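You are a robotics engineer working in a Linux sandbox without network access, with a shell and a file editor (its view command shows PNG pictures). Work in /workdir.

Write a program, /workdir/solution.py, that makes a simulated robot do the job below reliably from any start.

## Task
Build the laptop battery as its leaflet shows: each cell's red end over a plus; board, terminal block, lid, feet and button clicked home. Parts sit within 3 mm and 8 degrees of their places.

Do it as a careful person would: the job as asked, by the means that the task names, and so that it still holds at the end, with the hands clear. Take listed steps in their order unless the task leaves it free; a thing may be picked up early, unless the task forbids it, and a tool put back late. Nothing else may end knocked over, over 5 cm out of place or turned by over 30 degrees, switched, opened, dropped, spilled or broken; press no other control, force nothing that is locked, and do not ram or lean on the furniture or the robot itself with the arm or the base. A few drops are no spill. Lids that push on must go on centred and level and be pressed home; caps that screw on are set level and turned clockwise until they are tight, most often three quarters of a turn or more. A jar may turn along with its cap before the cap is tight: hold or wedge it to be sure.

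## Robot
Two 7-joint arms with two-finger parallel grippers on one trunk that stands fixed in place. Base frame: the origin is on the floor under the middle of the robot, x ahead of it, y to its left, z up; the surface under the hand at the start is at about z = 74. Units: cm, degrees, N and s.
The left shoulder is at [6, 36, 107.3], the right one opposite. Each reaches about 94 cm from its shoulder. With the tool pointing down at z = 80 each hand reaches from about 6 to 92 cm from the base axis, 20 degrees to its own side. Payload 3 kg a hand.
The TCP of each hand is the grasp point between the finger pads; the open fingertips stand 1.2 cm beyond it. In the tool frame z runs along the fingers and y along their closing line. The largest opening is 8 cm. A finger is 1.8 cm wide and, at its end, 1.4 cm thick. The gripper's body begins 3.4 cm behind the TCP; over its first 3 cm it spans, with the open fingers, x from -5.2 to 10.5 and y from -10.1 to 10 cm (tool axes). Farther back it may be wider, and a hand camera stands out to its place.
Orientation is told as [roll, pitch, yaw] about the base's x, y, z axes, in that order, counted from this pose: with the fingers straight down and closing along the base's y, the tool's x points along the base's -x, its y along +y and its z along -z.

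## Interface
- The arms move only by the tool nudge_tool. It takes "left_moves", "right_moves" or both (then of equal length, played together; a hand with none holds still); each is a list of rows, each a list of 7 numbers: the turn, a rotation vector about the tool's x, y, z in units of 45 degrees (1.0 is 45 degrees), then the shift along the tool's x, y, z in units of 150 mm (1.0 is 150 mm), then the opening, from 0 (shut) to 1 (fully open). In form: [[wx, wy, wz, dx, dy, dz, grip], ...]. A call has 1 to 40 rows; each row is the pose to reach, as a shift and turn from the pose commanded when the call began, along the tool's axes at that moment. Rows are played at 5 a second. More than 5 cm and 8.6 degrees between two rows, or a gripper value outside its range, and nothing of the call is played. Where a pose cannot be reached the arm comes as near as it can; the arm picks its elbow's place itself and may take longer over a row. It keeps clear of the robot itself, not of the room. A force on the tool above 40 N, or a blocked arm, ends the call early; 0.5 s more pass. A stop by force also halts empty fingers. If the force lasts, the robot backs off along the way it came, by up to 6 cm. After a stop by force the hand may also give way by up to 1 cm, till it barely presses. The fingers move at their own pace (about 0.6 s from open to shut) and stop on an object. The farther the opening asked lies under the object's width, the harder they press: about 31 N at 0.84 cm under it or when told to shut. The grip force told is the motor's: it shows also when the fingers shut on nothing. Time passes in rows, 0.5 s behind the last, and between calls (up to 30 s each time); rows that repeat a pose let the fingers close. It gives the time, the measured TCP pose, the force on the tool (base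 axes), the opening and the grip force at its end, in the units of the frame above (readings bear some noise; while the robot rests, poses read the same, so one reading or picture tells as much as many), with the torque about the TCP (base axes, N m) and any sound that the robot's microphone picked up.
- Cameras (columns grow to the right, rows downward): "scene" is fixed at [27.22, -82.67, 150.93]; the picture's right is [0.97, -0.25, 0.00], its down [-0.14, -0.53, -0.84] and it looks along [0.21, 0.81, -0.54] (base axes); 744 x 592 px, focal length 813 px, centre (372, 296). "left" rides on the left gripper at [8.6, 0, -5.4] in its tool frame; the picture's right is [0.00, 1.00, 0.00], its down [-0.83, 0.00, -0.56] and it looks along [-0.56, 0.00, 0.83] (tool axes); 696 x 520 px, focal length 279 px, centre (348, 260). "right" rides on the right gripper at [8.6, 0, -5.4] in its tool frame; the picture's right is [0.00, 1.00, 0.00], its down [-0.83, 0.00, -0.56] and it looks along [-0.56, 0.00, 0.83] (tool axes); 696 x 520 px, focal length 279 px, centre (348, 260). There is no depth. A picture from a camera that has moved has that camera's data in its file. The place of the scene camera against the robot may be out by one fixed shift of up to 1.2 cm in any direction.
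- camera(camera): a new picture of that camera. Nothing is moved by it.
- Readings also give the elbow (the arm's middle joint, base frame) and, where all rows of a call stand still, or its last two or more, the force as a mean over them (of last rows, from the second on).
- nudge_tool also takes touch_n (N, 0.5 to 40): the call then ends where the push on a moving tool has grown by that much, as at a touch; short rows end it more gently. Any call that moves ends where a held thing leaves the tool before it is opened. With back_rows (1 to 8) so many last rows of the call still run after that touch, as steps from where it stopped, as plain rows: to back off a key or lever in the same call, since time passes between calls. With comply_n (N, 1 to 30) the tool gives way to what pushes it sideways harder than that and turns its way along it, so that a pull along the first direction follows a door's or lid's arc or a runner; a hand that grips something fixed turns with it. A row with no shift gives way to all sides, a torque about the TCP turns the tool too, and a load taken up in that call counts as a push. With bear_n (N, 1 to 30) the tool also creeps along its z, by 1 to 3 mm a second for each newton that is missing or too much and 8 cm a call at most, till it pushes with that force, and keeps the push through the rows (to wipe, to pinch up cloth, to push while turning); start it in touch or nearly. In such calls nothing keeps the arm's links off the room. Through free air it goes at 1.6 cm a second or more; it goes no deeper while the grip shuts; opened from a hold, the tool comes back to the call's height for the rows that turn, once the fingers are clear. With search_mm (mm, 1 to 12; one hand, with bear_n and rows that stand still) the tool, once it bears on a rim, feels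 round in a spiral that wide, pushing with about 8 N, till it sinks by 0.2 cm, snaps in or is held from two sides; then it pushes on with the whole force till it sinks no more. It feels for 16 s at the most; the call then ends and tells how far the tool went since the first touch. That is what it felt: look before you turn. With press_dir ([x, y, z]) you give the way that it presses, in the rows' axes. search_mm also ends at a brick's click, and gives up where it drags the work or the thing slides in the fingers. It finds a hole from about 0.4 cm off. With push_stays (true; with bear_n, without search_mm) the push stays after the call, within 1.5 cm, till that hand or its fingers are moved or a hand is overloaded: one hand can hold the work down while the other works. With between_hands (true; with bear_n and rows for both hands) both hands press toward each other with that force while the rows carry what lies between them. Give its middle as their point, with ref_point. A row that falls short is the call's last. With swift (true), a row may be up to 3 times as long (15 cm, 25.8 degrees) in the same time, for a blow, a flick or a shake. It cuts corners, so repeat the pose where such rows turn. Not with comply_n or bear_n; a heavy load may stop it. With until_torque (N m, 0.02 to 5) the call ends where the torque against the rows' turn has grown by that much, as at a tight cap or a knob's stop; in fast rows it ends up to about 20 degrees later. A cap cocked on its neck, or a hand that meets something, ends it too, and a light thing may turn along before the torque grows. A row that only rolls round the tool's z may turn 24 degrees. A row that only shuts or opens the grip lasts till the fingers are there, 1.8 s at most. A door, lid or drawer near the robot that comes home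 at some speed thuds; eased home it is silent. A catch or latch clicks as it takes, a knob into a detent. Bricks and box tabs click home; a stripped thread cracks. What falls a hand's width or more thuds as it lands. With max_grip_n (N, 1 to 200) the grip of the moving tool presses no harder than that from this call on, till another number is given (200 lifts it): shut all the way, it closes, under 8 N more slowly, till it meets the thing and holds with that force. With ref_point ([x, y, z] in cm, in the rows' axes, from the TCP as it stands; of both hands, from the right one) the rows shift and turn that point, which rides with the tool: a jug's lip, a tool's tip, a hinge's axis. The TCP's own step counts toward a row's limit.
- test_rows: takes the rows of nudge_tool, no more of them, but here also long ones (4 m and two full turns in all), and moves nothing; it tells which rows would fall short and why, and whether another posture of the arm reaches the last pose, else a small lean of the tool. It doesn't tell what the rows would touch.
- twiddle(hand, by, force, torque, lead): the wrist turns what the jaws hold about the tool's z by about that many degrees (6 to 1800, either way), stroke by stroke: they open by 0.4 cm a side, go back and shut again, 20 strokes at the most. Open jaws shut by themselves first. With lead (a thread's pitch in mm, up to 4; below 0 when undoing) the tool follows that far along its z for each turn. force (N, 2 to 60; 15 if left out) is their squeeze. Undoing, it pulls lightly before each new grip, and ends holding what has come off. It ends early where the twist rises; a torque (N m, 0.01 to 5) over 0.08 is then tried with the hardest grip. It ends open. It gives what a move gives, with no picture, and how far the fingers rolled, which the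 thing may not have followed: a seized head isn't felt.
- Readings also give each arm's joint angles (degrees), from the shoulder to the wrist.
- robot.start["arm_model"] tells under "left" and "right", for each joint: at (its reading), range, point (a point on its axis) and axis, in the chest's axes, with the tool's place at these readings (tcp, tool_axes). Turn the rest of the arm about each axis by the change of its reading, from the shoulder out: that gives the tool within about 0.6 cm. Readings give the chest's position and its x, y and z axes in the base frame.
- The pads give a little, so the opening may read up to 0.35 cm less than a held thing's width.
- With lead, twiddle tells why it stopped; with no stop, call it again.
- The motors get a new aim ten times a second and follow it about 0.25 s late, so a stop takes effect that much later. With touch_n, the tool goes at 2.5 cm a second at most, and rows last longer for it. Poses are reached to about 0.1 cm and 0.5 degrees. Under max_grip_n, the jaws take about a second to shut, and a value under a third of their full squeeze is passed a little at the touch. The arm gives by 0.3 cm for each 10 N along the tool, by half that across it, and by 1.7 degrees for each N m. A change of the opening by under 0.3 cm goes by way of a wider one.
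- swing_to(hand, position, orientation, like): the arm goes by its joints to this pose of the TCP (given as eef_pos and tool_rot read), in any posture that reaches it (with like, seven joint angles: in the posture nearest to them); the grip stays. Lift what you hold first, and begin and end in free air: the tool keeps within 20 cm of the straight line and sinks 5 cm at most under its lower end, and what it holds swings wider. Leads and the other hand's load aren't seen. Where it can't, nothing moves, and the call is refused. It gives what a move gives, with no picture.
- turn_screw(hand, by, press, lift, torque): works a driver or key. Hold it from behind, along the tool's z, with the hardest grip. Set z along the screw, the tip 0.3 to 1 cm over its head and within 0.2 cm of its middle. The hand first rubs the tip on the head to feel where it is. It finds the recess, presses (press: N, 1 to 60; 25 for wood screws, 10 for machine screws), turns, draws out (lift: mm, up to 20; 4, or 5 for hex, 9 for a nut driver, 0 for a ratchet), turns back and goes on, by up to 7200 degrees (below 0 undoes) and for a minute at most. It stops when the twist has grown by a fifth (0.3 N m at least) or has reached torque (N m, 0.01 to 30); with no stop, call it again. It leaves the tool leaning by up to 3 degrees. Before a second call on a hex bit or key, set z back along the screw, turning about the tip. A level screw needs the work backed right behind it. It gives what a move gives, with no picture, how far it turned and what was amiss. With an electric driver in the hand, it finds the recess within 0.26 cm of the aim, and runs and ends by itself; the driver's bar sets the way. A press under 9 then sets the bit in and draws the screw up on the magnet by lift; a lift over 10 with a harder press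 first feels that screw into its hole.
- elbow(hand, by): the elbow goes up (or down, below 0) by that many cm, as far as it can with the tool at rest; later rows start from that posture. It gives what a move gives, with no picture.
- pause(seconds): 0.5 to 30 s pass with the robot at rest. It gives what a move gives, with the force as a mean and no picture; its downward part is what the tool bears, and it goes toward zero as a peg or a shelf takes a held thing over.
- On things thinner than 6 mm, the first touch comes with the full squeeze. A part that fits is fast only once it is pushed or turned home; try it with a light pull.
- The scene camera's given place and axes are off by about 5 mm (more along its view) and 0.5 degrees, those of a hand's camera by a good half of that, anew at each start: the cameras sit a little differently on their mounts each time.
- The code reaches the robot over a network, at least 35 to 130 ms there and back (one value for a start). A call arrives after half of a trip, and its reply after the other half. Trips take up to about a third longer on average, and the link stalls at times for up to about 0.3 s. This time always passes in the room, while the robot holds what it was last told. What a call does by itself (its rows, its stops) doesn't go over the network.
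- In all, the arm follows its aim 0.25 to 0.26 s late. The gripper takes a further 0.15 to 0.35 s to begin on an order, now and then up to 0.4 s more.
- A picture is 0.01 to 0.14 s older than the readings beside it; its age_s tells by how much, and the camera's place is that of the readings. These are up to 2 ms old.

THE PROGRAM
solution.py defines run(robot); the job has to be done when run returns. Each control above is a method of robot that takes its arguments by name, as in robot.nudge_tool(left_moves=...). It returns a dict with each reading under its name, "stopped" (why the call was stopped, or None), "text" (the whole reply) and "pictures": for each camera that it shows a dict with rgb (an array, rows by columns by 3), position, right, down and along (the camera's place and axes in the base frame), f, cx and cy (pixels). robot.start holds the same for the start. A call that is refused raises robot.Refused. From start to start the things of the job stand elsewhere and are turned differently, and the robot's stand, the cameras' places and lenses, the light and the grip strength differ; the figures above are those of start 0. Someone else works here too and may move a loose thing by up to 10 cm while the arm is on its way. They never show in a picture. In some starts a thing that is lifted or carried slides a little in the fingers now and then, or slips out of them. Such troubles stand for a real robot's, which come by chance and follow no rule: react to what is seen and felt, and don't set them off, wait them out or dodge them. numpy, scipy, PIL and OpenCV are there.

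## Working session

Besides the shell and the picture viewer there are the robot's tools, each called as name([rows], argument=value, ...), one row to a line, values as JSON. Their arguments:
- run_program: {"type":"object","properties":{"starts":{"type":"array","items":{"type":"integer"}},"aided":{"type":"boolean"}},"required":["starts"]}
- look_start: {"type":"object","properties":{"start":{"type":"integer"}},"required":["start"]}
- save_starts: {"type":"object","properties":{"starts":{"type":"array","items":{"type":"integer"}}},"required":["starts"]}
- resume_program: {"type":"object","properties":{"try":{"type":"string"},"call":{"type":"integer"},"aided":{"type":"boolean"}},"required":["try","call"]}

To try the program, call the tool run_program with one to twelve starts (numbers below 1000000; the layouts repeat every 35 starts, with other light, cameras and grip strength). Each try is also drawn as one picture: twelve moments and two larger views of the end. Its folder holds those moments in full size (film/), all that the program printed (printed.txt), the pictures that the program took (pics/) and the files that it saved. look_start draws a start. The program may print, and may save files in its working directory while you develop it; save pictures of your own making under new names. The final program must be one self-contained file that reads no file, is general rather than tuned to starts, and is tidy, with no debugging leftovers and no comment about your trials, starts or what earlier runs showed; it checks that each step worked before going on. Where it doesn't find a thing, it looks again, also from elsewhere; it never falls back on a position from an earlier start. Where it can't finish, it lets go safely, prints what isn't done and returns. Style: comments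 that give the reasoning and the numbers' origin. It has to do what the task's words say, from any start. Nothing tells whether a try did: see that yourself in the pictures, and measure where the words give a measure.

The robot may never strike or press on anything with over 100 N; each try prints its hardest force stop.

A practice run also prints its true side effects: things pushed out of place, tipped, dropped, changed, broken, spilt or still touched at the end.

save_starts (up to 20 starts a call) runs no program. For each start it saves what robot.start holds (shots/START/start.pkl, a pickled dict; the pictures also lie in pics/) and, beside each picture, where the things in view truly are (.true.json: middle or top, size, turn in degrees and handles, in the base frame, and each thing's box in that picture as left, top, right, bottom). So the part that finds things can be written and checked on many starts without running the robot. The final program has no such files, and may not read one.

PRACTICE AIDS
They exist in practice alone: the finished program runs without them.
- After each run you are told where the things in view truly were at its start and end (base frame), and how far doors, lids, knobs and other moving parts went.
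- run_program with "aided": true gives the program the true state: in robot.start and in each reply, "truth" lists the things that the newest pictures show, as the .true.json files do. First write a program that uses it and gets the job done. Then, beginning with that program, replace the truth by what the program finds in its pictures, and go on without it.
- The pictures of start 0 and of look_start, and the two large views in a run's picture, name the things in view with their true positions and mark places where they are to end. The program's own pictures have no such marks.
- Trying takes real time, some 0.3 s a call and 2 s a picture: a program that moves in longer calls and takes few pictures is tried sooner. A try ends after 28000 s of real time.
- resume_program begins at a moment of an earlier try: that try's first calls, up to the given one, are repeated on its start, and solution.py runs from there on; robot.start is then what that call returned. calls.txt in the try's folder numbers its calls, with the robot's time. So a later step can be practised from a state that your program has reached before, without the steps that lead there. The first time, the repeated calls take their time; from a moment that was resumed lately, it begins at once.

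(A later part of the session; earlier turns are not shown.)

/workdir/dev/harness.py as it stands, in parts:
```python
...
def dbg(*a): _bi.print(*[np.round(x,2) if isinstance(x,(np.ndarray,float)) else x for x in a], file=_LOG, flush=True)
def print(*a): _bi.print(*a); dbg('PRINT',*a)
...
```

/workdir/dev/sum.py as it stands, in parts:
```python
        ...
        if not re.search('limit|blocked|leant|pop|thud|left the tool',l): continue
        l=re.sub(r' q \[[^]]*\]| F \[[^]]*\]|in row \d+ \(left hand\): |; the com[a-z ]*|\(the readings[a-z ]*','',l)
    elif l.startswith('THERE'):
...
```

run_program(starts=[175,176,177,178,179,180,181,182,183,184,185,187])

```text
start 175: the program ran to its end; ended at 698 s after 422 calls; force stops 0; side effects: none; picture: runs/029_start175/film.png
truly, at the start (base frame, cm): battery cell middle [47.8, 43.6, 74.9], turned 77.0 degrees; battery cell middle [79.1, 46.6, 74.9], turned -14.0 degrees; battery cell middle [67.1, 38.0, 74.9], turned -34.0 degrees; battery cell middle [43.3, 34.8, 74.9], turned 123.0 degrees; battery cell middle [84.0, 53.7, 74.9], turned -155.0 degrees; battery cell middle [69.2, 47.3, 75.3], turned -73.0 degrees; contact plate middle [55.9, 37.1, 74.9], turned -46.0 degrees; contact plate middle [75.4, 37.4, 74.9], turned -103.0 degrees; contact plate middle [43.4, 24.0, 74.9], turned 152.0 degrees; contact plate middle [54.3, 8.5, 74.9], turned -115.0 degrees; protection board middle [51.2, 15.5, 75.4], turned -90.0 degrees; terminal block middle [46.6, 5.0, 75.2], turned -151.0 degrees; battery lid middle [76.7, 17.4, 74.9], turned -89.0 degrees; battery foot middle [70.4, 21.7, 74.5], turned -115.0 degrees; battery foot middle [53.2, -5.2, 74.5], turned 62.0 degrees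; release button middle [58.1, 1.8, 74.6], turned -174.0 degrees
truly, at the end (base frame, cm): terminal block middle [63.7, 8.1, 76.3], turned -90.0 degrees; battery lid middle [63.7, 20.5, 76.9], turned -90.0 degrees; battery foot middle [63.7, 12.1, 77.8], turned -100.0 degrees; battery foot middle [63.7, 31.3, 77.8], turned 63.0 degrees; release button middle [63.7, 26.7, 77.9], turned -90.0 degrees; cell rest middle [63.2, 45.0, 74.3], turned -90.0 degrees; slotted stand middle [51.2, 23.5, 74.6], turned -90.0 degrees; battery shell middle [63.7, 20.5, 75.4], turned -90.0 degrees
The battery is built.

start 176: the program ran to its end; ended at 925 s after 523 calls; force stops 0; side effects: none; picture: runs/029_start176/film.png
truly, at the start (base frame, cm): battery cell middle [84.0, 36.1, 74.9], turned 92.0 degrees; battery cell middle [42.7, 49.2, 74.9], turned -167.0 degrees; battery cell middle [65.1, 28.6, 74.9], turned 106.0 degrees; battery cell middle [72.1, 44.6, 74.9], turned -83.0 degrees; battery cell middle [62.3, 49.7, 74.9], turned 93.0 degrees; battery cell middle [55.3, 49.5, 74.9], turned -15.0 degrees; contact plate middle [54.0, -7.2, 74.9], turned -16.0 degrees; contact plate middle [41.4, 2.4, 74.9], turned -96.0 degrees; contact plate middle [42.4, 33.3, 74.9], turned -143.0 degrees; contact plate middle [61.6, 36.9, 75.5], turned 105.0 degrees; protection board middle [46.2, 10.5, 75.4], turned -90.0 degrees; terminal block middle [70.3, -4.7, 75.2], turned 93.0 degrees; battery lid middle [73.2, 20.5, 74.9], turned 96.0 degrees; battery foot middle [47.2, 32.3, 74.5], turned 133.0 degrees; battery foot middle [62.7, -10.5, 74.5], turned 139.0 degrees; release button middle [52.2, 21.2, 74.6], turned 43.0 degrees
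truly, at the end (base frame, cm): terminal block middle [58.7, 3.1, 76.3], turned 90.0 degrees; battery lid middle [58.7, 15.5, 76.9], turned -90.0 degrees; battery foot middle [58.7, 7.1, 77.8], turned 133.0 degrees; battery foot middle [58.7, 26.3, 77.8], turned 140.0 degrees; release button middle [58.7, 21.7, 77.9], turned 90.0 degrees; cell rest middle [58.2, 40.0, 74.3], turned -90.0 degrees; slotted stand middle [46.2, 18.5, 74.6], turned -90.0 degrees; battery shell middle [58.7, 15.5, 75.4], turned -90.0 degrees
Looking again, as the hand did not arrive (stopped in row 1 (left hand): the held thing left the tool; the commanded pose is now the measured one).
Looking again, as the hand did not arrive (stopped in row 7 (left hand): the held thing left the tool; the commanded pose is now the measured one).
The battery is built.

start 177: the program ran to its end; ended at 874 s after 496 calls; force stops 0; side effects: none; picture: runs/029_start177/film.png
truly, at the start (base frame, cm): battery cell middle [63.1, 43.9, 75.3], turned 175.0 degrees; battery cell middle [39.9, 5.3, 74.9], turned -105.0 degrees; battery cell middle [78.9, 46.1, 74.9], turned -68.0 degrees; battery cell middle [65.5, 20.4, 74.9], turned -90.0 degrees; battery cell middle [72.5, 38.1, 74.9], turned 84.0 degrees; battery cell middle [54.5, 48.1, 74.9], turned 154.0 degrees; contact plate middle [38.8, 34.3, 74.9], turned -62.0 degrees; contact plate middle [39.6, -3.2, 74.9], turned 84.0 degrees; contact plate middle [46.9, 4.3, 74.9], turned -131.0 degrees; contact plate middle [47.4, -2.5, 74.9], turned -66.0 degrees; protection board middle [47.1, 14.0, 75.4], turned -87.0 degrees; terminal block middle [55.8, -14.9, 75.2], turned -82.0 degrees; battery lid middle [70.0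, 14.5, 74.9], turned -89.0 degrees; battery foot middle [38.8, 18.5, 74.5], turned 152.0 degrees; battery foot middle [66.0, -10.7, 74.5], turned 82.0 degrees; release button middle [73.7, -5.8, 74.6], turned -60.0 degrees
truly, at the end (base frame, cm): terminal block middle [58.8, 3.1, 76.3], turned -90.0 degrees; battery lid middle [58.8, 15.5, 76.9], turned -90.0 degrees; battery foot middle [58.7, 7.1, 77.8], turned 137.0 degrees; battery foot middle [58.8, 26.3, 77.8], turned 66.0 degrees; release button middle [58.8, 21.7, 77.9], turned -90.0 degrees; cell rest middle [58.2, 40.0, 74.3], turned -90.0 degrees; slotted stand middle [46.7, 22.0, 74.6], turned -87.0 degrees; battery shell middle [58.8, 15.5, 75.4], turned -90.0 degrees; battery leaflet middle [85.2, 18.8, 87.3], turned -90.0 degrees
Looking again, as the cell is no longer where it was.
The battery is built.

start 178: the program ran to its end; ended at 953 s after 542 calls; force stops 0; side effects: none; picture: runs/029_start178/film.png
truly, at the start (base frame, cm): battery cell middle [59.7, 33.8, 75.1], turned -74.0 degrees; battery cell middle [47.7, 20.5, 74.9], turned 125.0 degrees; battery cell middle [64.4, 49.4, 74.9], turned 157.0 degrees; battery cell middle [81.3, 30.0, 74.9], turned 170.0 degrees; battery cell middle [84.8, 49.9, 74.9], turned -108.0 degrees; battery cell middle [75.1, 41.1, 75.4], turned -54.0 degrees; contact plate middle [59.3, 5.2, 74.9], turned 120.0 degrees; contact plate middle [49.8, 30.9, 74.9], turned -179.0 degrees; contact plate middle [55.0, 48.4, 74.9], turned 32.0 degrees; contact plate middle [82.1, -10.5, 74.9], turned 79.0 degrees; protection board middle [56.2, 10.5, 75.4], turned -90.0 degrees; terminal block middle [61.7, -0.8,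 75.2], turned -14.0 degrees; battery lid middle [81.6, 12.4, 74.9], turned -98.0 degrees; battery foot middle [48.1, 10.9, 74.5], turned -14.0 degrees; battery foot middle [48.1, 0.4, 74.5], turned -135.0 degrees; release button middle [60.3, -7.1, 74.6], turned -56.0 degrees
truly, at the end (base frame, cm): terminal block middle [68.7, 3.0, 76.3], turned -90.0 degrees; battery lid middle [68.7, 15.4, 76.9], turned -90.0 degrees; battery foot middle [68.7, 26.2, 77.8], turned -14.0 degrees; battery foot middle [68.7, 7.0, 77.8], turned -120.0 degrees; release button middle [68.7, 21.6, 77.9], turned -90.0 degrees; cell rest middle [68.2, 40.0, 74.3], turned -90.0 degrees; slotted stand middle [56.2, 18.5, 74.6], turned -90.0 degrees; battery shell middle [68.7, 15.4, 75.4], turned -90.0 degrees
Looking again, as the hand did not arrive (stopped in row 10 (left hand): the held thing left the tool; the commanded pose is now the measured one).
Looking again, as the hand did not arrive (stopped in row 13 (left hand): the held thing left the tool; the commanded pose is now the measured one).
The battery is built.

start 179: the program ran to its end; ended at 907 s after 532 calls; force stops 0; side effects: none; picture: runs/029_start179/film.png
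truly, at the start (base frame, cm): battery cell middle [38.6, 50.0, 74.9], turned 85.0 degrees; battery cell middle [28.9, 22.5, 74.9], turned -103.0 degrees; battery cell middle [28.6, 39.0, 74.9], turned 93.0 degrees; battery cell middle [69.5, 42.8, 74.9], turned 131.0 degrees; battery cell middle [51.6, 33.1, 74.9], turned 11.0 degrees; battery cell middle [61.8, 23.1, 74.9], turned 36.0 degrees; contact plate middle [40.8, -3.8, 74.9], turned -166.0 degrees; contact plate middle [31.7, 7.6, 74.9], turned -5.0 degrees; contact plate middle [38.8, 32.1, 74.9], turned -140.0 degrees; contact plate middle [28.7, 0.1, 74.9], turned 179.0 degrees; terminal block middle [60.5, 30.4, 75.2], turned -111.0 degrees; battery lid middle [60.1, 2.7, 74.9], turned 95.0 degrees; battery foot middle [55.2, 24.0, 74.5], turned -106.0 degrees; battery foot middle [47.8, -13.9, 74.5], turned 173.0 degrees; release button middle [53.5, -4.3, 74.6], turned -102.0 degrees; cell rest middle [48.2, 40.0, 74.3], turned -90.0 degrees
truly, at the end (base frame, cm): terminal block middle [48.7, 3.1, 76.3], turned -90.0 degrees; battery lid middle [48.7, 15.5, 76.9], turned -90.0 degrees; battery foot middle [48.7, 7.1, 77.8], turned -106.0 degrees; battery foot middle [48.7, 26.3, 77.8], turned 157.0 degrees; release button middle [48.7, 21.7, 77.9], turned -90.0 degrees; cell rest middle [48.2, 40.0, 74.3], turned -90.0 degrees; battery shell middle [48.7, 15.5, 75.4], turned -90.0 degrees; slotted stand middle [38.1, 16.3, 74.6], turned -91.0 degrees
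Looking again, as the hand did not arrive (stopped in row 9 (left hand): the held thing left the tool; the commanded pose is now the measured one).
Looking again, as the cell is no longer where it was.
Looking again, as there is no free way.
The battery is built.

start 180: the program ran to its end; ended at 825 s after 458 calls; force stops 0; side effects: none; picture: runs/029_start180/film.png
truly, at the start (base frame, cm): battery cell middle [38.6, 35.8, 74.9], turned 171.0 degrees; battery cell middle [58.4, 46.1, 75.2], turned 102.0 degrees; battery cell middle [74.5, 44.9, 74.9], turned 111.0 degrees; battery cell middle [49.8, 50.0, 74.9], turned -34.0 degrees; battery cell middle [64.6, 50.0, 74.9], turned 86.0 degrees; battery cell middle [40.8, 45.4, 74.9], turned -170.0 degrees; contact plate middle [60.5, 38.7, 75.3], turned 155.0 degrees; contact plate middle [44.8, 29.7, 75.4], turned -105.0 degrees; contact plate middle [72.6, -10.7, 74.9], turned 49.0 degrees; contact plate middle [64.3, 34.0, 74.9], turned 97.0 degrees; protection board middle [43.5, 12.4, 75.4], turned -90.0 degrees; terminal block middle [45.5, -4.8, 75.2], turned -92.0 degrees; battery lid middle [73.5, 16.8, 74.9], turned -90.0 degrees; battery foot middle [55.2, -3.8, 74.5], turned 40.0 degrees; battery foot middle [72.5, -0.1, 74.5], turned 90.0 degrees; release button middle [51.5, 0.2, 74.6], turned 131.0 degrees
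truly, at the end (base frame, cm): terminal block middle [58.7, 3.1, 76.3], turned -90.0 degrees; battery lid middle [58.7, 15.5, 76.9], turned -90.0 degrees; battery foot middle [58.8, 7.1, 77.8], turned 25.0 degrees; battery foot middle [58.7, 26.3, 77.8], turned 90.0 degrees; release button middle [58.7, 21.7, 77.9], turned 90.0 degrees; cell rest middle [58.2, 40.0, 74.3], turned -90.0 degrees; slotted stand middle [43.5, 20.4, 74.6], turned -90.0 degrees; battery shell middle [58.7, 15.5, 75.4], turned -90.0 degrees
The battery is built.

start 181: the program ran to its end; ended at 1047 s after 607 calls; force stops 0; side effects: none; picture: runs/029_start181/film.png
truly, at the start (base frame, cm): battery cell middle [45.0, 29.5, 74.9], turned 112.0 degrees; battery cell middle [48.5, 43.8, 74.9], turned -133.0 degrees; battery cell middle [63.5, 50.4, 74.9], turned -179.0 degrees; battery cell middle [86.0, 39.0, 74.9], turned -98.0 degrees; battery cell middle [73.3, 49.8, 74.9], turned -16.0 degrees; battery cell middle [79.4, 33.7, 74.9], turned -107.0 degrees; contact plate middle [53.3, 5.1, 74.9], turned 88.0 degrees; contact plate middle [58.5, 34.2, 74.9], turned 100.0 degrees; contact plate middle [65.9, -7.1, 74.9], turned -66.0 degrees; contact plate middle [47.7, -6.6, 74.9], turned -42.0 degrees; protection board middle [53.6, 13.6, 75.4], turned -92.0 degrees; terminal block middle [55.0, -2.8, 75.2], turned -110.0 degrees; battery lid middle [74.1, 14.1, 74.9], turned -90.0 degrees; battery foot middle [47.5, -0.7, 74.5], turned 73.0 degrees; battery foot middle [75.9, -6.1, 74.5], turned 22.0 degrees; release button middle [71.5, -8.3, 74.6], turned -25.0 degrees
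truly, at the end (base frame, cm): terminal block middle [63.7, 3.0, 76.3], turned -90.0 degrees; battery lid middle [63.7, 15.4, 76.9], turned -90.0 degrees; battery foot middle [63.7, 26.2, 77.8], turned 89.0 degrees; battery foot middle [63.7, 7.0, 77.8], turned 22.0 degrees; release button middle [63.7, 21.6, 77.9], turned -90.0 degrees; cell rest middle [63.4, 40.5, 74.3], turned -89.0 degrees; slotted stand middle [53.9, 21.6, 74.6], turned -92.0 degrees; battery shell middle [63.7, 15.4, 75.4], turned -90.0 degrees
Looking again, as the hand did not arrive (stopped in row 9 (left hand): the held thing left the tool; the commanded pose is now the measured one).
Looking again, as the hand did not arrive (stopped in row 9 (left hand): the held thing left the tool; the commanded pose is now the measured one).
Looking again, as there is no free way.
Looking again, as there is no free way.
Looking again, as the hand did not arrive (stopped in row 1 (left hand): the held thing left the tool; the commanded pose is now the measured one).
The battery is built.

start 182: the program ran to its end; ended at 871 s after 495 calls; force stops 0; side effects: none; picture: runs/029_start182/film.png
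truly, at the start (base frame, cm): battery cell middle [44.1, 32.0, 74.9], turned -96.0 degrees; battery cell middle [44.3, 40.4, 74.9], turned 55.0 degrees; battery cell middle [44.0, 22.0, 74.9], turned -1.0 degrees; battery cell middle [84.0, 39.8, 74.9], turned 51.0 degrees; battery cell middle [56.6, 48.7, 74.9], turned -3.0 degrees; battery cell middle [51.2, 32.5, 74.9], turned -17.0 degrees; contact plate middle [48.1, 2.0, 74.9], turned -48.0 degrees; contact plate middle [74.6, 29.2, 74.9], turned 84.0 degrees; contact plate middle [46.5, 48.3, 74.9], turned -34.0 degrees; contact plate middle [60.1, 42.5, 75.5], turned 136.0 degrees; protection board middle [52.6, 10.0, 75.4], turned -93.0 degrees; terminal block middle [62.2, -11.0, 75.2], turned 114.0 degrees; battery lid middle [75.8, 9.9, 74.9], turned -83.0 degrees; battery foot middle [43.5, 5.4, 74.5], turned -81.0 degrees; battery foot middle [66.4, -1.5, 74.5], turned 114.0 degrees; release button middle [55.0, -7.2, 74.6], turned -93.0 degrees
truly, at the end (base frame, cm): terminal block middle [63.7, 3.0, 76.3], turned 90.0 degrees; battery lid middle [63.7, 15.4, 76.9], turned -90.0 degrees; battery foot middle [63.7, 26.2, 77.8], turned -80.0 degrees; battery foot middle [63.7, 7.0, 77.8], turned 129.0 degrees; release button middle [63.7, 21.6, 77.9], turned -90.0 degrees; slotted stand middle [53.0, 18.0, 74.6], turned -93.0 degrees; cell rest middle [64.1, 41.2, 74.3], turned -93.0 degrees; battery shell middle [63.7, 15.4, 75.4], turned -90.0 degrees
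Looking again, as the cell is no longer where it was.
The battery is built.

start 183: the program ran to its end; ended at 857 s after 496 calls; force stops 0; side effects: none; picture: runs/029_start183/film.png
truly, at the start (base frame, cm): battery cell middle [68.5, 44.4, 74.9], turned 32.0 degrees; battery cell middle [34.0, 39.6, 75.1], turned 33.0 degrees; battery cell middle [57.9, 31.0, 74.9], turned -25.0 degrees; battery cell middle [65.6, 22.5, 74.9], turned -106.0 degrees; battery cell middle [52.2, 50.2, 74.9], turned 110.0 degrees; battery cell middle [35.5, 48.3, 74.9], turned 138.0 degrees; contact plate middle [35.0, 6.1, 74.2], turned -123.0 degrees; contact plate middle [29.9, 23.6, 74.9], turned 31.0 degrees; contact plate middle [38.6, 33.2, 74.9], turned -95.0 degrees; contact plate middle [29.0, 15.1, 74.9], turned -175.0 degrees; protection board middle [36.2, 10.5, 75.4], turned -90.0 degrees; terminal block middle [28.4, 31.1, 75.2], turned -159.0 degrees; battery lid middle [61.9, 3.5, 74.9], turned 99.0 degrees; battery foot middle [42.8, 5.3, 74.5], turned 90.0 degrees; battery foot middle [42.7, 18.3, 74.5], turned -35.0 degrees; release button middle [38.4, 1.7, 74.6], turned 15.0 degrees
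truly, at the end (base frame, cm): terminal block middle [48.7, 3.1, 76.3], turned -90.0 degrees; battery lid middle [48.7, 15.5, 76.9], turned -90.0 degrees; battery foot middle [48.7, 7.1, 77.8], turned 84.0 degrees; battery foot middle [48.7, 26.3, 77.8], turned -35.0 degrees; release button middle [48.7, 21.7, 77.9], turned 90.0 degrees; cell rest middle [48.2, 40.0, 74.3], turned -90.0 degrees; battery shell middle [48.7, 15.5, 75.4], turned -90.0 degrees; slotted stand middle [36.2, 18.5, 74.6], turned -90.0 degrees; parts stand middle [46.2, -76.0, 74.7], turned -90.0 degrees
The battery is built.

start 184: the program ran to its end; ended at 800 s after 452 calls; force stops 0; side effects: none; picture: runs/029_start184/film.png
truly, at the start (base frame, cm): battery cell middle [42.4, 25.9, 74.9], turned 66.0 degrees; battery cell middle [73.3, 34.6, 74.9], turned 161.0 degrees; battery cell middle [48.6, 42.5, 74.9], turned 154.0 degrees; battery cell middle [49.2, 54.0, 74.9], turned -13.0 degrees; battery cell middle [85.8, 45.0, 74.9], turned 148.0 degrees; battery cell middle [65.5, 44.8, 75.3], turned -160.0 degrees; contact plate middle [56.0, 8.6, 74.9], turned -31.0 degrees; contact plate middle [48.2, 35.4, 74.9], turned 148.0 degrees; contact plate middle [69.7, 47.8, 75.3], turned 89.0 degrees; contact plate middle [60.0, -4.6, 74.9], turned -125.0 degrees; protection board middle [51.2, 15.5, 75.4], turned -90.0 degrees; terminal block middle [55.1, 0.7, 75.2], turned -137.0 degrees; battery lid middle [77.9, 14.6, 74.9], turned -86.0 degrees; battery foot middle [71.1, 28.2, 74.5], turned -54.0 degrees; battery foot middle [65.3, -5.9, 74.5], turned 23.0 degrees; release button middle [46.0, 8.3, 74.6], turned -44.0 degrees
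truly, at the end (base frame, cm): terminal block middle [63.7, 8.1, 76.3], turned -90.0 degrees; battery lid middle [63.7, 20.5, 76.9], turned -90.0 degrees; battery foot middle [63.7, 12.1, 77.8], turned -69.0 degrees; battery foot middle [63.7, 31.3, 77.8], turned 38.0 degrees; release button middle [63.7, 26.7, 77.9], turned -90.0 degrees; slotted stand middle [51.2, 23.5, 74.6], turned -90.0 degrees; battery shell middle [63.7, 20.5, 75.4], turned -90.0 degrees; cell rest middle [67.2, 44.6, 74.3], turned -90.0 degrees
The battery is built.

start 185: the program ran to its end; ended at 866 s after 498 calls; force stops 0; side effects: none; picture: runs/029_start185/film.png
truly, at the start (base frame, cm): battery cell middle [58.5, 36.0, 74.9], turned -44.0 degrees; battery cell middle [50.9, 43.7, 74.9], turned -137.0 degrees; battery cell middle [74.7, 31.7, 74.9], turned 86.0 degrees; battery cell middle [72.5, 55.6, 74.9], turned 6.0 degrees; battery cell middle [76.7, 39.2, 74.9], turned 2.0 degrees; battery cell middle [91.5, 49.3, 74.9], turned -177.0 degrees; contact plate middle [50.2, 25.5, 74.9], turned -134.0 degrees; contact plate middle [54.0, 53.0, 74.9], turned 146.0 degrees; contact plate middle [48.6, 31.9, 74.9], turned -174.0 degrees; contact plate middle [58.4, 4.6, 74.9], turned -56.0 degrees; protection board middle [58.8, 13.1, 75.4], turned -86.0 degrees; terminal block middle [74.4, 9.1, 75.2], turned 164.0 degrees; battery lid middle [79.9, 19.5, 74.9], turned -90.0 degrees; battery foot middle [49.2, 7.9, 74.5], turned 135.0 degrees; battery foot middle [62.0, -4.7, 74.5], turned -166.0 degrees; release button middle [49.7, 14.9, 74.6], turned -113.0 degrees
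truly, at the end (base frame, cm): terminal block middle [68.7, 8.1, 76.3], turned 89.0 degrees; battery lid middle [68.7, 20.5, 76.9], turned -90.0 degrees; battery foot middle [68.7, 31.3, 77.8], turned 134.0 degrees; battery foot middle [68.8, 12.1, 77.8], turned -151.0 degrees; release button middle [68.7, 26.7, 77.9], turned -90.0 degrees; slotted stand middle [58.2, 21.0, 74.6], turned -86.0 degrees; cell rest middle [68.2, 45.0, 74.3], turned -90.0 degrees
Looking again, as the cell is not in the fingers.
The battery is built.

start 187: the program ran to its end; ended at 1060 s after 597 calls; force stops 0; side effects: none; picture: runs/029_start187/film.png
truly, at the start (base frame, cm): battery cell middle [59.5, 54.6, 74.9], turned 38.0 degrees; battery cell middle [45.3, 38.6, 74.9], turned -15.0 degrees; battery cell middle [63.3, 38.5, 75.1], turned -32.0 degrees; battery cell middle [50.0, 53.4, 74.9], turned 35.0 degrees; battery cell middle [67.9, 56.2, 74.9], turned 163.0 degrees; battery cell middle [74.8, 50.5, 75.1], turned 82.0 degrees; contact plate middle [49.6, 3.0, 74.9], turned -132.0 degrees; contact plate middle [75.8, 27.9, 74.9], turned -68.0 degrees; contact plate middle [75.2, 41.0, 74.7], turned -29.0 degrees; contact plate middle [51.0, 8.9, 74.9], turned -134.0 degrees; protection board middle [51.8, 16.1, 75.4], turned -88.0 degrees; terminal block middle [43.2, 30.5, 75.2], turned 128.0 degrees; battery lid middle [74.4, 8.3, 74.9], turned 82.0 degrees; battery foot middle [50.9, -6.2, 74.5], turned -120.0 degrees; battery foot middle [57.8, 35.1, 74.5], turned 9.0 degrees; release button middle [60.0, -4.8, 74.6], turned -136.0 degrees
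truly, at the end (base frame, cm): terminal block middle [63.8, 8.1, 76.3], turned 90.0 degrees; battery lid middle [63.8, 20.5, 76.9], turned -90.0 degrees; battery foot middle [63.8, 31.3, 77.8], turned -119.0 degrees; battery foot middle [63.7, 12.1, 77.8], turned -6.0 degrees; release button middle [63.8, 26.7, 77.9], turned -90.0 degrees; slotted stand middle [51.6, 24.1, 74.6], turned -88.0 degrees; cell rest middle [62.9, 43.9, 74.3], turned -90.0 degrees; battery shell middle [63.8, 20.5, 75.4], turned -90.0 degrees
Looking again, as the hand did not arrive (stopped in row 1 (left hand): the held thing left the tool; the commanded pose is now the measured one).
The battery is built.
```

```bash
cd /workdir && python dev/check.py 029; grep -l leant runs/029*/log.txt; for s in 185; do n=$(grep -n "PRINT Looking" runs/029_start$s/log.txt | head -1 | cut -d: -f1); sed -n "$((n-12)),$((n+2))p" runs/029_start$s/log.txt | cut -c1-200; sed -n "$n,\$p" runs/029_start$s/log.txt | grep -E "EXAMINED|PLAN" | head -5; done; grep -B6 "no free way" runs/029_start181/log.txt runs/029_start179/log.txt -h | cut -c1-200; ls runs/029_start185
```

```text
029_start175 seen 0 worst [0 0] own 0.12 snap 6 pop 0 thud 0 searches 0 boardtries 1 setbacks 0 ['REAL 730 cpu 23']
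029_start176 seen 0 worst [0 0] own 0.12 snap 6 pop 0 thud 0 searches 1 boardtries 1 setbacks 2 ['REAL 954 cpu 31']
029_start177 seen 0 worst [0 0] own 0.13 snap 6 pop 0 thud 0 searches 1 boardtries 1 setbacks 1 ['REAL 917 cpu 28']
029_start178 seen 0 worst [0 0] own 0.12 snap 6 pop 0 thud 0 searches 1 boardtries 1 setbacks 2 ['REAL 980 cpu 34']
029_start179 seen 0 worst [0 0] own 0.18 snap 6 pop 0 thud 0 searches 0 boardtries 1 setbacks 3 ['REAL 953 cpu 31']
029_start180 seen 0 worst [0 0] own 0.11 snap 6 pop 0 thud 0 searches 2 boardtries 1 setbacks 0 ['REAL 862 cpu 24']
029_start181 seen 0 worst [0 0] own 0.14 snap 6 pop 0 thud 0 searches 2 boardtries 1 setbacks 5 ['REAL 1099 cpu 41']
029_start182 seen 0 worst [0 0] own 0.13 snap 6 pop 0 thud 0 searches 1 boardtries 1 setbacks 1 ['REAL 921 cpu 34']
029_start183 seen 0 worst [0 0] own 0.11 snap 6 pop 0 thud 0 searches 2 boardtries 1 setbacks 0 ['REAL 894 cpu 25']
029_start184 seen 0 worst [0 0] own 0.17 snap 6 pop 0 thud 0 searches 1 boardtries 1 setbacks 0 ['REAL 816 cpu 23']
029_start185 seen 0 worst [0 0] own 0.21 snap 7 pop 1 thud 0 searches 1 boardtries 1 setbacks 1 ['REAL 935 cpu 42']
029_start187 seen 0 worst [0 0] own 0.18 snap 6 pop 0 thud 0 searches 4 boardtries 1 setbacks 1 ['REAL 1026 cpu 30']
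THERE cell False 1 0.3 [-0.09  0.08 -0.   -0.   -0.46 -0.36] 0.73 0.86 True
  . 313 t563 {'touch_n': 8.0} [89.74, 48.94, 78.39] [8.0, -26.9, -26.1] F [0.5, -0.3, 0.2] w 4.21 q [-17, 70, 12, 59, -1, 25, -39] e 44   
  . 314 t567 {'touch_n': 4.0} [89.82, 48.99, 76.62] [7.9, -26.9, -26.1] F [0.3, 0.6, 0.6] w 4.21 q [-17, 74, 12, 56, -1, 25, -39] e 44   
  . 315 t569 {'touch_n': 4.0} [89.82, 49.12, 76.04] [7.9, -26.9, -26.6] F [0.4, -0.1, -0.7] w 4.21 q [-17, 75, 13, 55, -1, 26, -40] e 44   
  . 316 t570  [89.83, 49.15, 76.14] [8.0, -27.0, -26.6] F [-0.1, 0.4, 1.9] w 1.71 q [-17, 74, 13, 55, -1, 25, -40] e 43   
  . 317 t572  [89.78, 49.16, 80.6] [7.9, -26.9, -26.6] F [-0.1, -0.3, -0.8] w 1.71 q [-18, 68, 13, 60, -1, 26, -39] e 44   
  . 318 t574  [82.35, 44.17, 80.69] [8.0, -26.9, -26.6] F [0.4, -0.1, -0.5] w 1.71 q [-17, 52, 13, 92, 0, 11, -36] e 43   
  . 319 t578  [71.19, 22.07, 80.56] [8.5, -28.4, -80.2] F [-0.6, -0.5, 0.3] w 1.71 q [-32, 51, 41, 111, -14, 15, -71] e 46   
  . 320 t582  [60.03, 0.11, 80.27] [9.1, -30.3, -133.7] F [-0.8, 0.4, -0.3] w 1.71 q [-21, 61, 54, 104, -23, 39, -97] e 40   
  . 321 t585  [56.16, -7.37, 80.5] [9.3, -30.9, -151.6] F [-0.1, 0.0, 0.0] w 1.71 q [-11, 66, 55, 94, -24, 50, -106] e 35   
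  . 322 t589 {'touch_n': 2.0} [56.22, -7.26, 78.67] [9.3, -30.9, -151.6] F [-0.6, 0.4, -0.6] w 1.71 q [-10, 67, 54, 94, -25, 49, -106] e 35   
  . 323 t593 {'touch_n': 2.0} [56.29, -7.34, 77.33] [9.3, -30.9, -152.1] F [0.0, -0.5, 0.4] w 0.01 q [-10, 69, 53, 92, -25, 49, -107] e 34 in row 16 (left hand): the force on the tool changed by as mu
PRINT Looking again, as the cell is not in the fingers.
  . 324 t594  [56.19, -7.34, 83.29] [9.3, -30.9, -152.1] F [0.6, -0.2, -0.3] w 0.01 q [-12, 63, 57, 95, -23, 52, -106] e 35   
  . 325 t597  [56.03, -10.98, 88.0] [0.2, 11.8, -149.3] F [-0.3, 0.0, -0.1] w 7.97 q [13, 43, 39, 95, -47, 55, -77] e 25   
EXAMINED cell [54.46 -8.73 74.86] 0.71 [54.49 -8.73 74.91] [-0. -0.  1.] 0.59
PLAN cell True 0.94 [54.49 -8.73 75.39  0.   -0.01  0.   31.  ] 1.8
PLAN board True 0.02 [ 58.77  13.06  76.78  -0.01   0.02   0.   -85.73] 4.4
PLAN terminal block True 0.41 [ 74.45   9.12  76.48   0.02  -0.2    0.   -15.74] 3.6
PLAN lid True 5.25 [79.87 25.71 76.49  0.09 -0.2   0.    0.13] 2.62
THERE cell False 1 1.0 [-0.09  0.03  0.17  0.    1.82  0.42] 0.66 0.91 True
  . 314 t555  [61.85, 17.72, 79.26] [0.4, -0.1, -89.9] F [0.0, 0.0, -0.3] w 0.02 q [32, 34, -14, 118, 15, 30, -82] e 25   
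  . 315 t558 {'touch_n': 4.0} [62.12, 17.72, 78.13] [-0.1, -0.1, -89.9] F [-0.1, -0.4, 0.2] w 0.02 q [32, 36, -13, 117, 16, 30, -82] e 25 in row 15 (left hand): the force on the tool changed by as muc
FINGERTIP cell 0.0 0
  . 316 t559  [62.02, 17.74, 79.22] [0.0, -0.1, -89.9] F [-0.4, -0.1, -0.8] w 0.02 q [32, 34, -13, 117, 15, 30, -82] e 25   
PLAN cell False 3.79 [ 85.97  38.99  75.67   8.    -0.09   0.   -97.87] 1.8
PRINT Looking again, as there is no free way.
--
THERE cell False 1 1.0 [-0.01 -0.07  0.09 -0.    0.31 -0.14] 0.73 0.93 True
  . 367 t652  [65.4, 10.58, 79.26] [0.3, -0.4, -90.3] F [-0.7, 0.3, 0.2] w 0.03 q [30, 40, -7, 104, 9, 36, -73] e 24   
  . 368 t656 {'touch_n': 4.0} [65.42, 10.51, 78.13] [-0.1, -0.1, -90.2] F [0.0, -0.4, 1.0] w 0.03 q [30, 42, -7, 104, 8, 35, -72] e 23 in row 14 (left hand): the force on the tool changed by as much a
FINGERTIP cell 0.0 0
  . 369 t657  [65.51, 10.58, 79.36] [-0.1, -0.1, -90.2] F [0.8, 1.1, -0.1] w 0.03 q [30, 40, -7, 104, 8, 36, -72] e 24   
PLAN cell False 4.88 [ 85.95  39.07  75.84   8.07 -13.01   0.   -98.78] 1.8
PRINT Looking again, as there is no free way.
--
PLAN cell True 3.88 [ 34.53  33.03  75.65  -0.   -25.02   0.    95.57] 1.8
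  . 314 t547  [46.05, 13.48, 91.5] [-0.1, -0.2, -41.9] F [0.3, 0.6, 0.2] w 3.22 q [-28, 0, 58, 145, 0, 35, -12] e 32   
  . 315 t551 {'hand': 'left', 'like': [110.0, 5.0, -80.0, 145.0, 9.0, 35.0, -20.0]} [46.09, 13.48, 92.49] [0.2, -0.5, -41.9] F [-0.1, -0.2, 0.4] w 3.22 q [91, -3, -62, 145, -4, 36, -9] e 34   
  . 316 t552 {'hand': 'left', 'like': [110.0, 5.0, -80.0, 145.0, 9.0, 35.0, -20.0]} [46.07, 13.48, 93.49] [0.2, -0.5, -41.8] F [1.4, 0.7, -0.6] w 3.22 q [90, -5, -61, 144, -8, 38, -7] e 35   
  . 317 t554 {'hand': 'left', 'like': [110.0, 5.0, -80.0, 145.0, 9.0, 35.0, -20.0]} [46.03, 13.46, 94.45] [0.2, -0.5, -41.9] F [-0.6, -0.2, -0.2] w 3.22 q [89, -8, -60, 144, -10, 40, -5] e 36   
  . 318 t555 {'hand': 'left', 'like': [110.0, 5.0, -80.0, 145.0, 9.0, 35.0, -20.0]} [46.03, 13.48, 95.45] [0.2, -0.5, -41.8] F [-0.4, -1.0, 0.7] w 3.22 q [88, -10, -59, 144, -12, 42, -3] e 37   
PRINT Looking again, as there is no free way.
cal.npz
calls.txt
film
film.png
log.txt
pics
printed.txt
solution.py
views.jsonl
```

View /workdir/runs/029_start184/film.png

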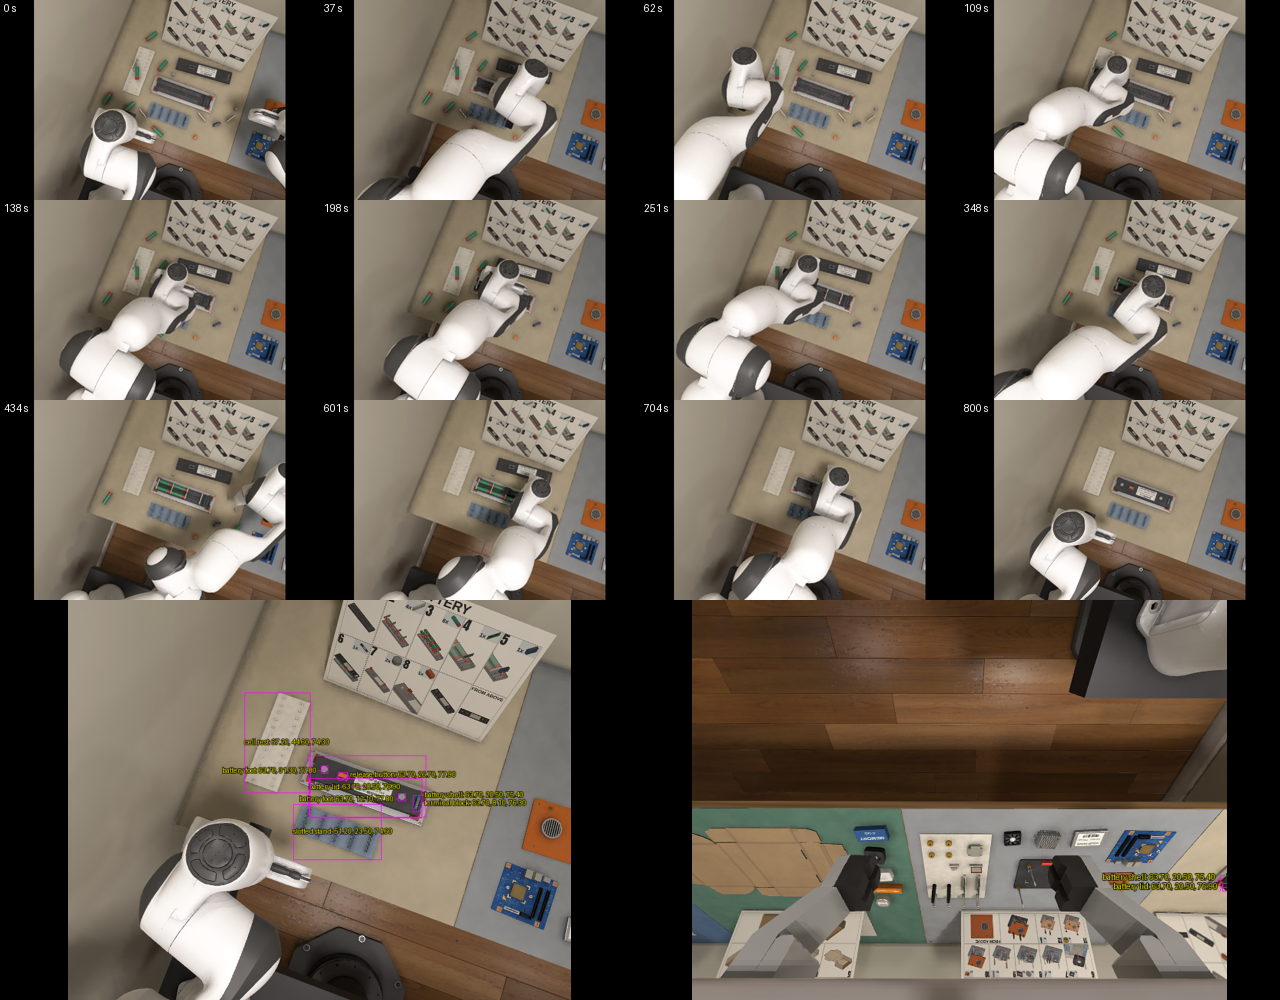

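```bash
cd /workdir && n=$(grep -n "PLAN board" runs/029_start185/log.txt | head -1 | cut -d: -f1); sed -n "$((n+8)),$((n+60))p" runs/029_start185/log.txt | grep -v ' pic [0-9]*$' | sed -E 's/ q \[[^]]*\] e -?[0-9]+//; s/in row [0-9]+ \(left hand\): //; s/the force on the tool changed by as much as was asked/TOUCH/; s/; the com[a-z ]*//' | cut -c1-220; grep -h -o "'heard': '[^']*'" runs/02[6-9]*/log.txt | sort | uniq -c
```

```text
  . 365 t659  [68.78, 10.14, 80.49] [0.0, -0.1, -89.8] F [-0.6, -0.5, -0.6] w 4.32   
HELD board [ 0.05 -0.01  1.44] [ 0.01  0.    0.05 -0.05  0.44  0.08] 0.62 wide [ 0.01  0.    0.05 -0.06  0.53  0.08] 0.63
  . 367 t661 {'touch_n': 8.0} [68.82, 10.11, 78.39] [0.3, 0.5, -89.8] F [0.1, -0.1, 0.1] w 4.32   
  . 368 t662  [68.72, 10.09, 78.34] [-0.1, 0.4, -89.8] F [-0.2, -0.6, -0.3] w 4.32   
  . 369 t663  [68.83, 10.13, 78.45] [-0.1, 0.3, -89.8] F [0.1, 1.2, -0.8] w 4.32   
  . 370 t664  [68.72, 10.12, 78.44] [0.3, 0.1, -90.1] F [-0.2, 0.2, -0.6] w 4.32   
  . 371 t665  [68.72, 10.13, 78.45] [0.3, 0.1, -90.1] F [0.4, 0.7, 1.2] w 4.32   
  . 372 t666  [68.71, 10.23, 78.42] [-0.4, 0.5, -90.2] F [0.2, -0.8, 0.1] w 4.32   
  . 373 t670 {'touch_n': 4.0} [68.7, 10.08, 77.48] [0.0, 0.2, -89.8] F [0.1, -0.3, 0.4] w 4.32 TOUCH{'heard': 'snap'} 
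LOWERED board 0.04 1
  . 374 t671  [68.69, 10.19, 77.45] [0.1, 0.2, -89.8] F [0.1, 0.3, 0.6] w 4.8   
  . 375 t673  [68.71, 10.11, 79.3] [0.0, 0.2, -89.8] F [0.4, -0.9, 0.2] w 4.8   
THERE board False 1 1.0 [-0.04 -0.09  0.11 -0.05 -0.69 -0.26] 0.57 0.72 True
  . 377 t674  [68.83, 10.29, 79.29] [0.0, 0.2, -89.8] F [-0.7, 0.6, 0.4] w 0.01   
  . 378 t678 {'touch_n': 4.0} [68.7, 10.22, 78.14] [0.0, 0.2, -89.8] F [-0.1, 0.0, 1.1] w 0.01 TOUCH
FINGERTIP board 0.0 1
  . 379 t679  [68.65, 10.27, 79.33] [0.0, 0.2, -89.8] F [-0.2, 0.5, 0.7] w 0.01   
PLAN terminal block True 0.41 [ 74.45   9.12  76.48   0.02  -0.2    0.   -15.74] 3.6
  . 380 t682  [74.47, 9.04, 79.36] [-0.1, -0.6, -15.7] F [0.2, 0.1, -0.2] w 4.97   
THERE terminal block False 1 0.3 [ 0.04  0.   -0.01 -0.08 -0.    0.33] 0.64 0.8 True
  . 382 t683 {'touch_n': 8.0} [74.54, 9.09, 78.16] [-0.1, -0.6, -15.7] F [0.2, 0.4, 0.1] w 4.97   
  . 383 t687 {'touch_n': 4.0} [74.49, 8.99, 76.42] [-0.4, -0.2, -15.2] F [-0.1, -0.1, -1.1] w 4.97   
  . 384 t689  [74.51, 9.01, 76.43] [-0.4, -0.2, -15.2] F [-0.4, 0.9, 0.7] w 3.54   
  . 385 t690  [74.62, 9.05, 80.48] [-0.4, -0.2, -15.2] F [-0.5, 0.9, -0.2] w 3.54   
  . 386 t694  [68.7, 8.11, 80.52] [-0.1, 0.2, -89.6] F [0.3, 0.5, -0.2] w 3.54   
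HELD terminal block [ 0.01 -0.    1.25] [-0.03  0.01  0.03  0.21  3.02 -0.2 ] 0.73 wide [-0.05  0.01  0.04  0.2   3.42 -0.19] 0.71
  . 388 t695 {'touch_n': 8.0} [68.73, 8.11, 78.52] [-0.1, 3.1, -89.9] F [0.2, -0.1, -1.0] w 3.54   
  . 389 t696  [68.75, 8.01, 78.51] [-0.1, 3.1, -89.9] F [-0.3, -0.7, 0.0] w 3.54   
  . 390 t699 {'touch_n': 4.0} [68.7, 8.0, 77.91] [-0.2, 3.0, -89.9] F [-0.4, -1.1, 0.9] w 3.54 TOUCH
LOWERED terminal block 0.38 1
  . 391 t701 {'bear_n': 9, 'search_mm': 3} [68.73, 7.97, 77.53] [-0.4, 1.8, -89.8] F [0.0, -1.1, 0.5] w 3.54 it sank and bears again, or is held from two sides{'the left tool went since the first touch': [0.05, 0.0, -0.0
SEARCHED 0.0 2
  . 392 t703  [68.76, 7.95, 77.51] [-0.4, 2.1, -89.8] F [-0.6, 0.3, -0.4] w 4.02   
  . 393 t704  [68.8, 7.95, 79.27] [-0.4, 2.1, -89.8] F [-0.1, 0.4, 1.0] w 4.02   
THERE terminal block False 1 1.0 [-0.    0.01 -0.    0.11  1.28 -0.35] 0.54 0.92 True
  . 395 t706  [68.8, 8.17, 79.36] [0.1, 0.4, -89.8] F [-1.0, 0.5, -0.3] w 0.0   
  . 396 t708 {'touch_n': 4.0} [68.73, 8.15, 78.73] [0.1, 0.0, -89.9] F [-0.3, 0.0, 0.4] w 0.0 TOUCH
FINGERTIP terminal block 0.04 2
  . 397 t709  [68.71, 8.15, 79.39] [0.2, 0.0, -89.9] F [1.3, 0.5, 0.5] w 0.0   
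  . 398 t710  [68.71, 8.16, 81.88] [0.2, 0.0, -89.9] F [0.1, 0.5, 0.2] w 0.0   
  . 399 t712  [68.53, 22.33, 86.02] [-0.4, 11.8, -90.1] F [-0.7, 0.0, 0.1] w 7.99   
  . 401 t714  [68.78, 13.16, 86.12] [-0.1, 12.4, -90.0] F [0.6, 0.0, 0.2] w 7.99   
  . 403 t715  [68.73, 4.36, 85.95] [0.2, 11.8, -89.9] F [0.3, 0.3, 0.5] w 7.99   
THERE lid False 1 0.3 [-0.02  0.02  0.01  0.07  0.05 -0.07] 0.81 0.93 True
THERE contact plate True 1 0.3 [-0.    0.05  0.01 -0.    0.15  0.28] 0.54 0.76 True
      1 'heard': 'pop'
    265 'heard': 'snap'
      1 'heard': 'thud'
```

```bash
cd /workdir && n=$(grep -n "'pop'" runs/029_start185/log.txt | head -1 | cut -d: -f1); sed -n "$((n-22)),$((n+24))p" runs/029_start185/log.txt | grep -v ' pic [0-9]*$' | sed -E 's/ q \[[^]]*\] e -?[0-9]+//; s/in row [0-9]+ \(left hand\): //; s/the force on the tool changed by as much as was asked/TOUCH/; s/; the com[a-z ]*//' | cut -c1-260; grep -l "'thud'" runs/02[6-9]*/log.txt
```

```text
THERE foot False 1 1.0 [-0.06  0.02  0.05 -0.54 -0.61  0.  ] 0.79 0.86 True
  . 470 t822  [68.75, 12.02, 80.64] [0.0, 0.1, -89.5] F [0.3, 0.1, 0.5] w 0.0   
  . 471 t825 {'touch_n': 4.0} [68.71, 12.02, 79.52] [0.0, 0.1, -89.5] F [0.4, 0.4, 0.0] w 0.0 TOUCH
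FINGERTIP foot 0.04 5
  . 472 t826  [68.69, 12.02, 80.53] [0.0, 0.1, -89.5] F [0.7, -0.7, -0.4] w 0.0   
PLAN button True 0.13 [  49.69   14.89   75.8    -0.     -0.01    0.   -112.55] 1.0
  . 473 t828  [49.73, 15.0, 80.91] [-0.3, 0.0, -113.0] F [-0.4, -1.4, -1.2] w 2.39   
THERE button False 1 0.3 [-0.02 -0.01 -0.01  0.02 -0.03 -0.75] 0.73 0.82 True
  . 475 t831 {'touch_n': 8.0} [49.69, 14.83, 77.03] [-0.3, 0.0, -113.0] F [-0.1, 0.4, 0.8] w 2.39   
  . 476 t834 {'touch_n': 4.0} [49.72, 14.82, 75.72] [0.2, 0.0, -113.3] F [0.1, 0.5, -0.3] w 2.39   
  . 477 t835  [49.72, 14.82, 75.72] [0.2, 0.0, -113.3] F [-0.2, -0.4, -0.1] w 0.9   
  . 478 t837  [49.65, 14.92, 81.18] [0.2, 0.0, -113.3] F [-0.7, -0.5, -0.1] w 0.89   
  . 479 t841  [68.67, 26.57, 81.19] [-0.1, 0.1, -89.8] F [-0.7, -0.4, -0.1] w 0.89   
HELD button [ 0.03 -0.01  1.12] [ 0.02  0.01 -0.01 -0.   -1.14  0.04] 0.42 wide [ 0.    0.01  0.2  -0.02 -3.4   0.05] 0.52
HOST [0.06 0.05 0.01 0.   0.   0.02] 0.7
  . 481 t843 {'touch_n': 8.0} [68.75, 26.63, 79.57] [0.2, -0.9, -89.8] F [-0.4, -0.1, 0.0] w 0.89   
  . 482 t844  [68.75, 26.65, 79.57] [-0.1, -1.6, -89.8] F [0.0, 0.0, -0.1] w 0.89   
  . 483 t845  [68.76, 26.62, 79.59] [-0.2, -1.1, -89.8] F [0.3, -0.4, -0.2] w 0.89   
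  . 484 t847 {'touch_n': 4.0} [68.76, 26.67, 78.99] [0.2, -0.9, -89.8] F [-0.3, -0.3, 2.1] w 0.89  {'heard': 'snap'} 
LOWERED button -0.04 6
  . 485 t849  [68.75, 26.64, 78.94] [0.3, -1.3, -89.8] F [0.4, -1.3, 2.3] w 1.31  {'heard': 'pop'} 
  . 486 t850  [68.7, 26.72, 80.61] [0.3, -1.3, -89.8] F [-0.1, 0.1, -0.3] w 1.3   
THERE button False 1 1.0 [0.1  0.   0.08 0.05 0.25 0.06] 0.54 0.51 True
  . 488 t852  [68.71, 26.67, 80.64] [-0.1, -0.1, -89.8] F [0.4, -0.2, -0.6] w 0.0   
  . 489 t855 {'touch_n': 26.0} [68.83, 26.58, 79.81] [-0.1, -0.1, -89.8] F [0.8, 0.7, 2.9] w 0.0 TOUCH{'heard': 'snap'} 
FINGERTIP button 0.03 6
  . 490 t856  [68.74, 26.68, 80.5] [-0.1, -0.1, -89.8] F [-0.2, 1.3, 0.8] w 0.0   
  . 491 t858  [68.66, 26.69, 82.98] [-0.1, -0.1, -89.8] F [-0.4, 0.4, -0.2] w 0.0   
  . 492 t859  [68.8, 22.27, 85.87] [0.1, 12.4, -89.8] F [-0.1, 0.3, -0.1] w 8.0   
  . 494 t861  [68.8, 13.12, 85.9] [0.1, 11.9, -89.7] F [0.6, -0.7, -0.1] w 8.0   
  . 496 t862  [68.68, 4.08, 85.8] [0.1, 11.9, -89.8] F [-1.1, -0.4, 0.4] w 8.0   
THERE lid True 2 0.3 [ 0.06  0.03  0.03  0.02  0.11 -0.02] 0.79 0.89 True
THERE foot True 1 0.3 [ 0.   -0.01  0.02 -0.01  0.1  -0.  ] 0.7 0.91 True
THERE foot True 2 0.3 [ 0.    0.02 -0.04 -0.08 -0.1  -0.  ] 0.71 0.95 True
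THERE button True 1 0.3 [-0.07  0.01  0.01  0.    0.07 -0.14] 0.65 0.99 True
  . 498 t866  [38.75, 39.06, 105.85] [0.0, 0.1, -0.4] F [-0.9, -0.7, 0.0] w 8.0   
PRINT The battery is built.
REAL 935 cpu 42
runs/026_start141/log.txt
```

```bash
cd /workdir && cp -r dev/src dev/src_029 && cat > mkfinal <<'EOF'
#!/bin/sh
cd /workdir; cat dev/src/*.py | grep -v '^ *dbg(' > ${1:-solution.py}; python -m pyflakes ${1:-solution.py} 2>/dev/null; python -c "import ast;ast.parse(open('${1:-solution.py}').read())"
EOF
chmod +x mkfinal; ./mkfinal /tmp/final.py; python -m pyflakes --version; python -m pycodestyle --version; awk 'length>112{print FILENAME":"FNR": "length}' /tmp/final.py | wc -l;  awk 'length>120{print FNR": "$0}' /tmp/final.py; python - <<'EOF'
import ast,re,collections
src=open('/tmp/final.py').read(); t=ast.parse(src)
names=collections.Counter(re.findall(r'[A-Za-z_]\w*',re.sub(r'#.*','',re.sub(r'""".*?"""','',src,flags=re.S))))
defs=set()
for n in ast.walk(t):
    if isinstance(n,(ast.FunctionDef,ast.ClassDef)): defs.add(n.name)
    if isinstance(n,ast.Name) and isinstance(n.ctx,ast.Store): defs.add(n.id)
    if isinstance(n,ast.Attribute) and isinstance(n.ctx,ast.Store): defs.add(n.attr)
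    if isinstance(n,ast.arg): defs.add(n.arg)
    if isinstance(n,ast.alias): defs.add(n.asname or n.name)
print('used once:',[d for d in defs if names[d]<2])
for f in ast.walk(t):
    if isinstance(f,ast.FunctionDef):
        loads={n.id for n in ast.walk(f) if isinstance(n,ast.Name) and isinstance(n.ctx,ast.Load)}
        st={n.id for n in ast.walk(f) if isinstance(n,ast.Name) and isinstance(n.ctx,ast.Store)}|{a.arg for a in f.args.args}
        u=[s for s in st-loads if not s.startswith('_') and s!='self']
        if u: print(f.name,u)
print('no docstring:',[f.name for f in ast.walk(t) if isinstance(f,(ast.FunctionDef,ast.ClassDef)) and not ast.get_docstring(f) and f.end_lineno-f.lineno>3])
EOF
```

```text
16
1626:                 if all(self.body_fits(step @ tool, 0, things) and self.fingers_fit(shift(z=0.1) @ step @ tool, 0, things)
used once: ['_seat', 'run']
find_fixtures ['z']
no docstring: ['prism', 'Kind', 'camera_pose', 'Part', 'Bench', 'Grip', 'Plan', 'Planner', 'Builder', 'run', '__init__', '__init__', 'misses', '__init__', 'around', 'chart', '__init__', 'sweep', '__init__', '__init__', 'look_at', 'find_tray', '__init__', 'head_for', 'pick', 'build_in', 'set_down', 'draw_out', 'recover', 'withdraw', 'detour', 'passable', 'room']
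python3.13: No module named pyflakes
python3.13: No module named pycodestyle
```

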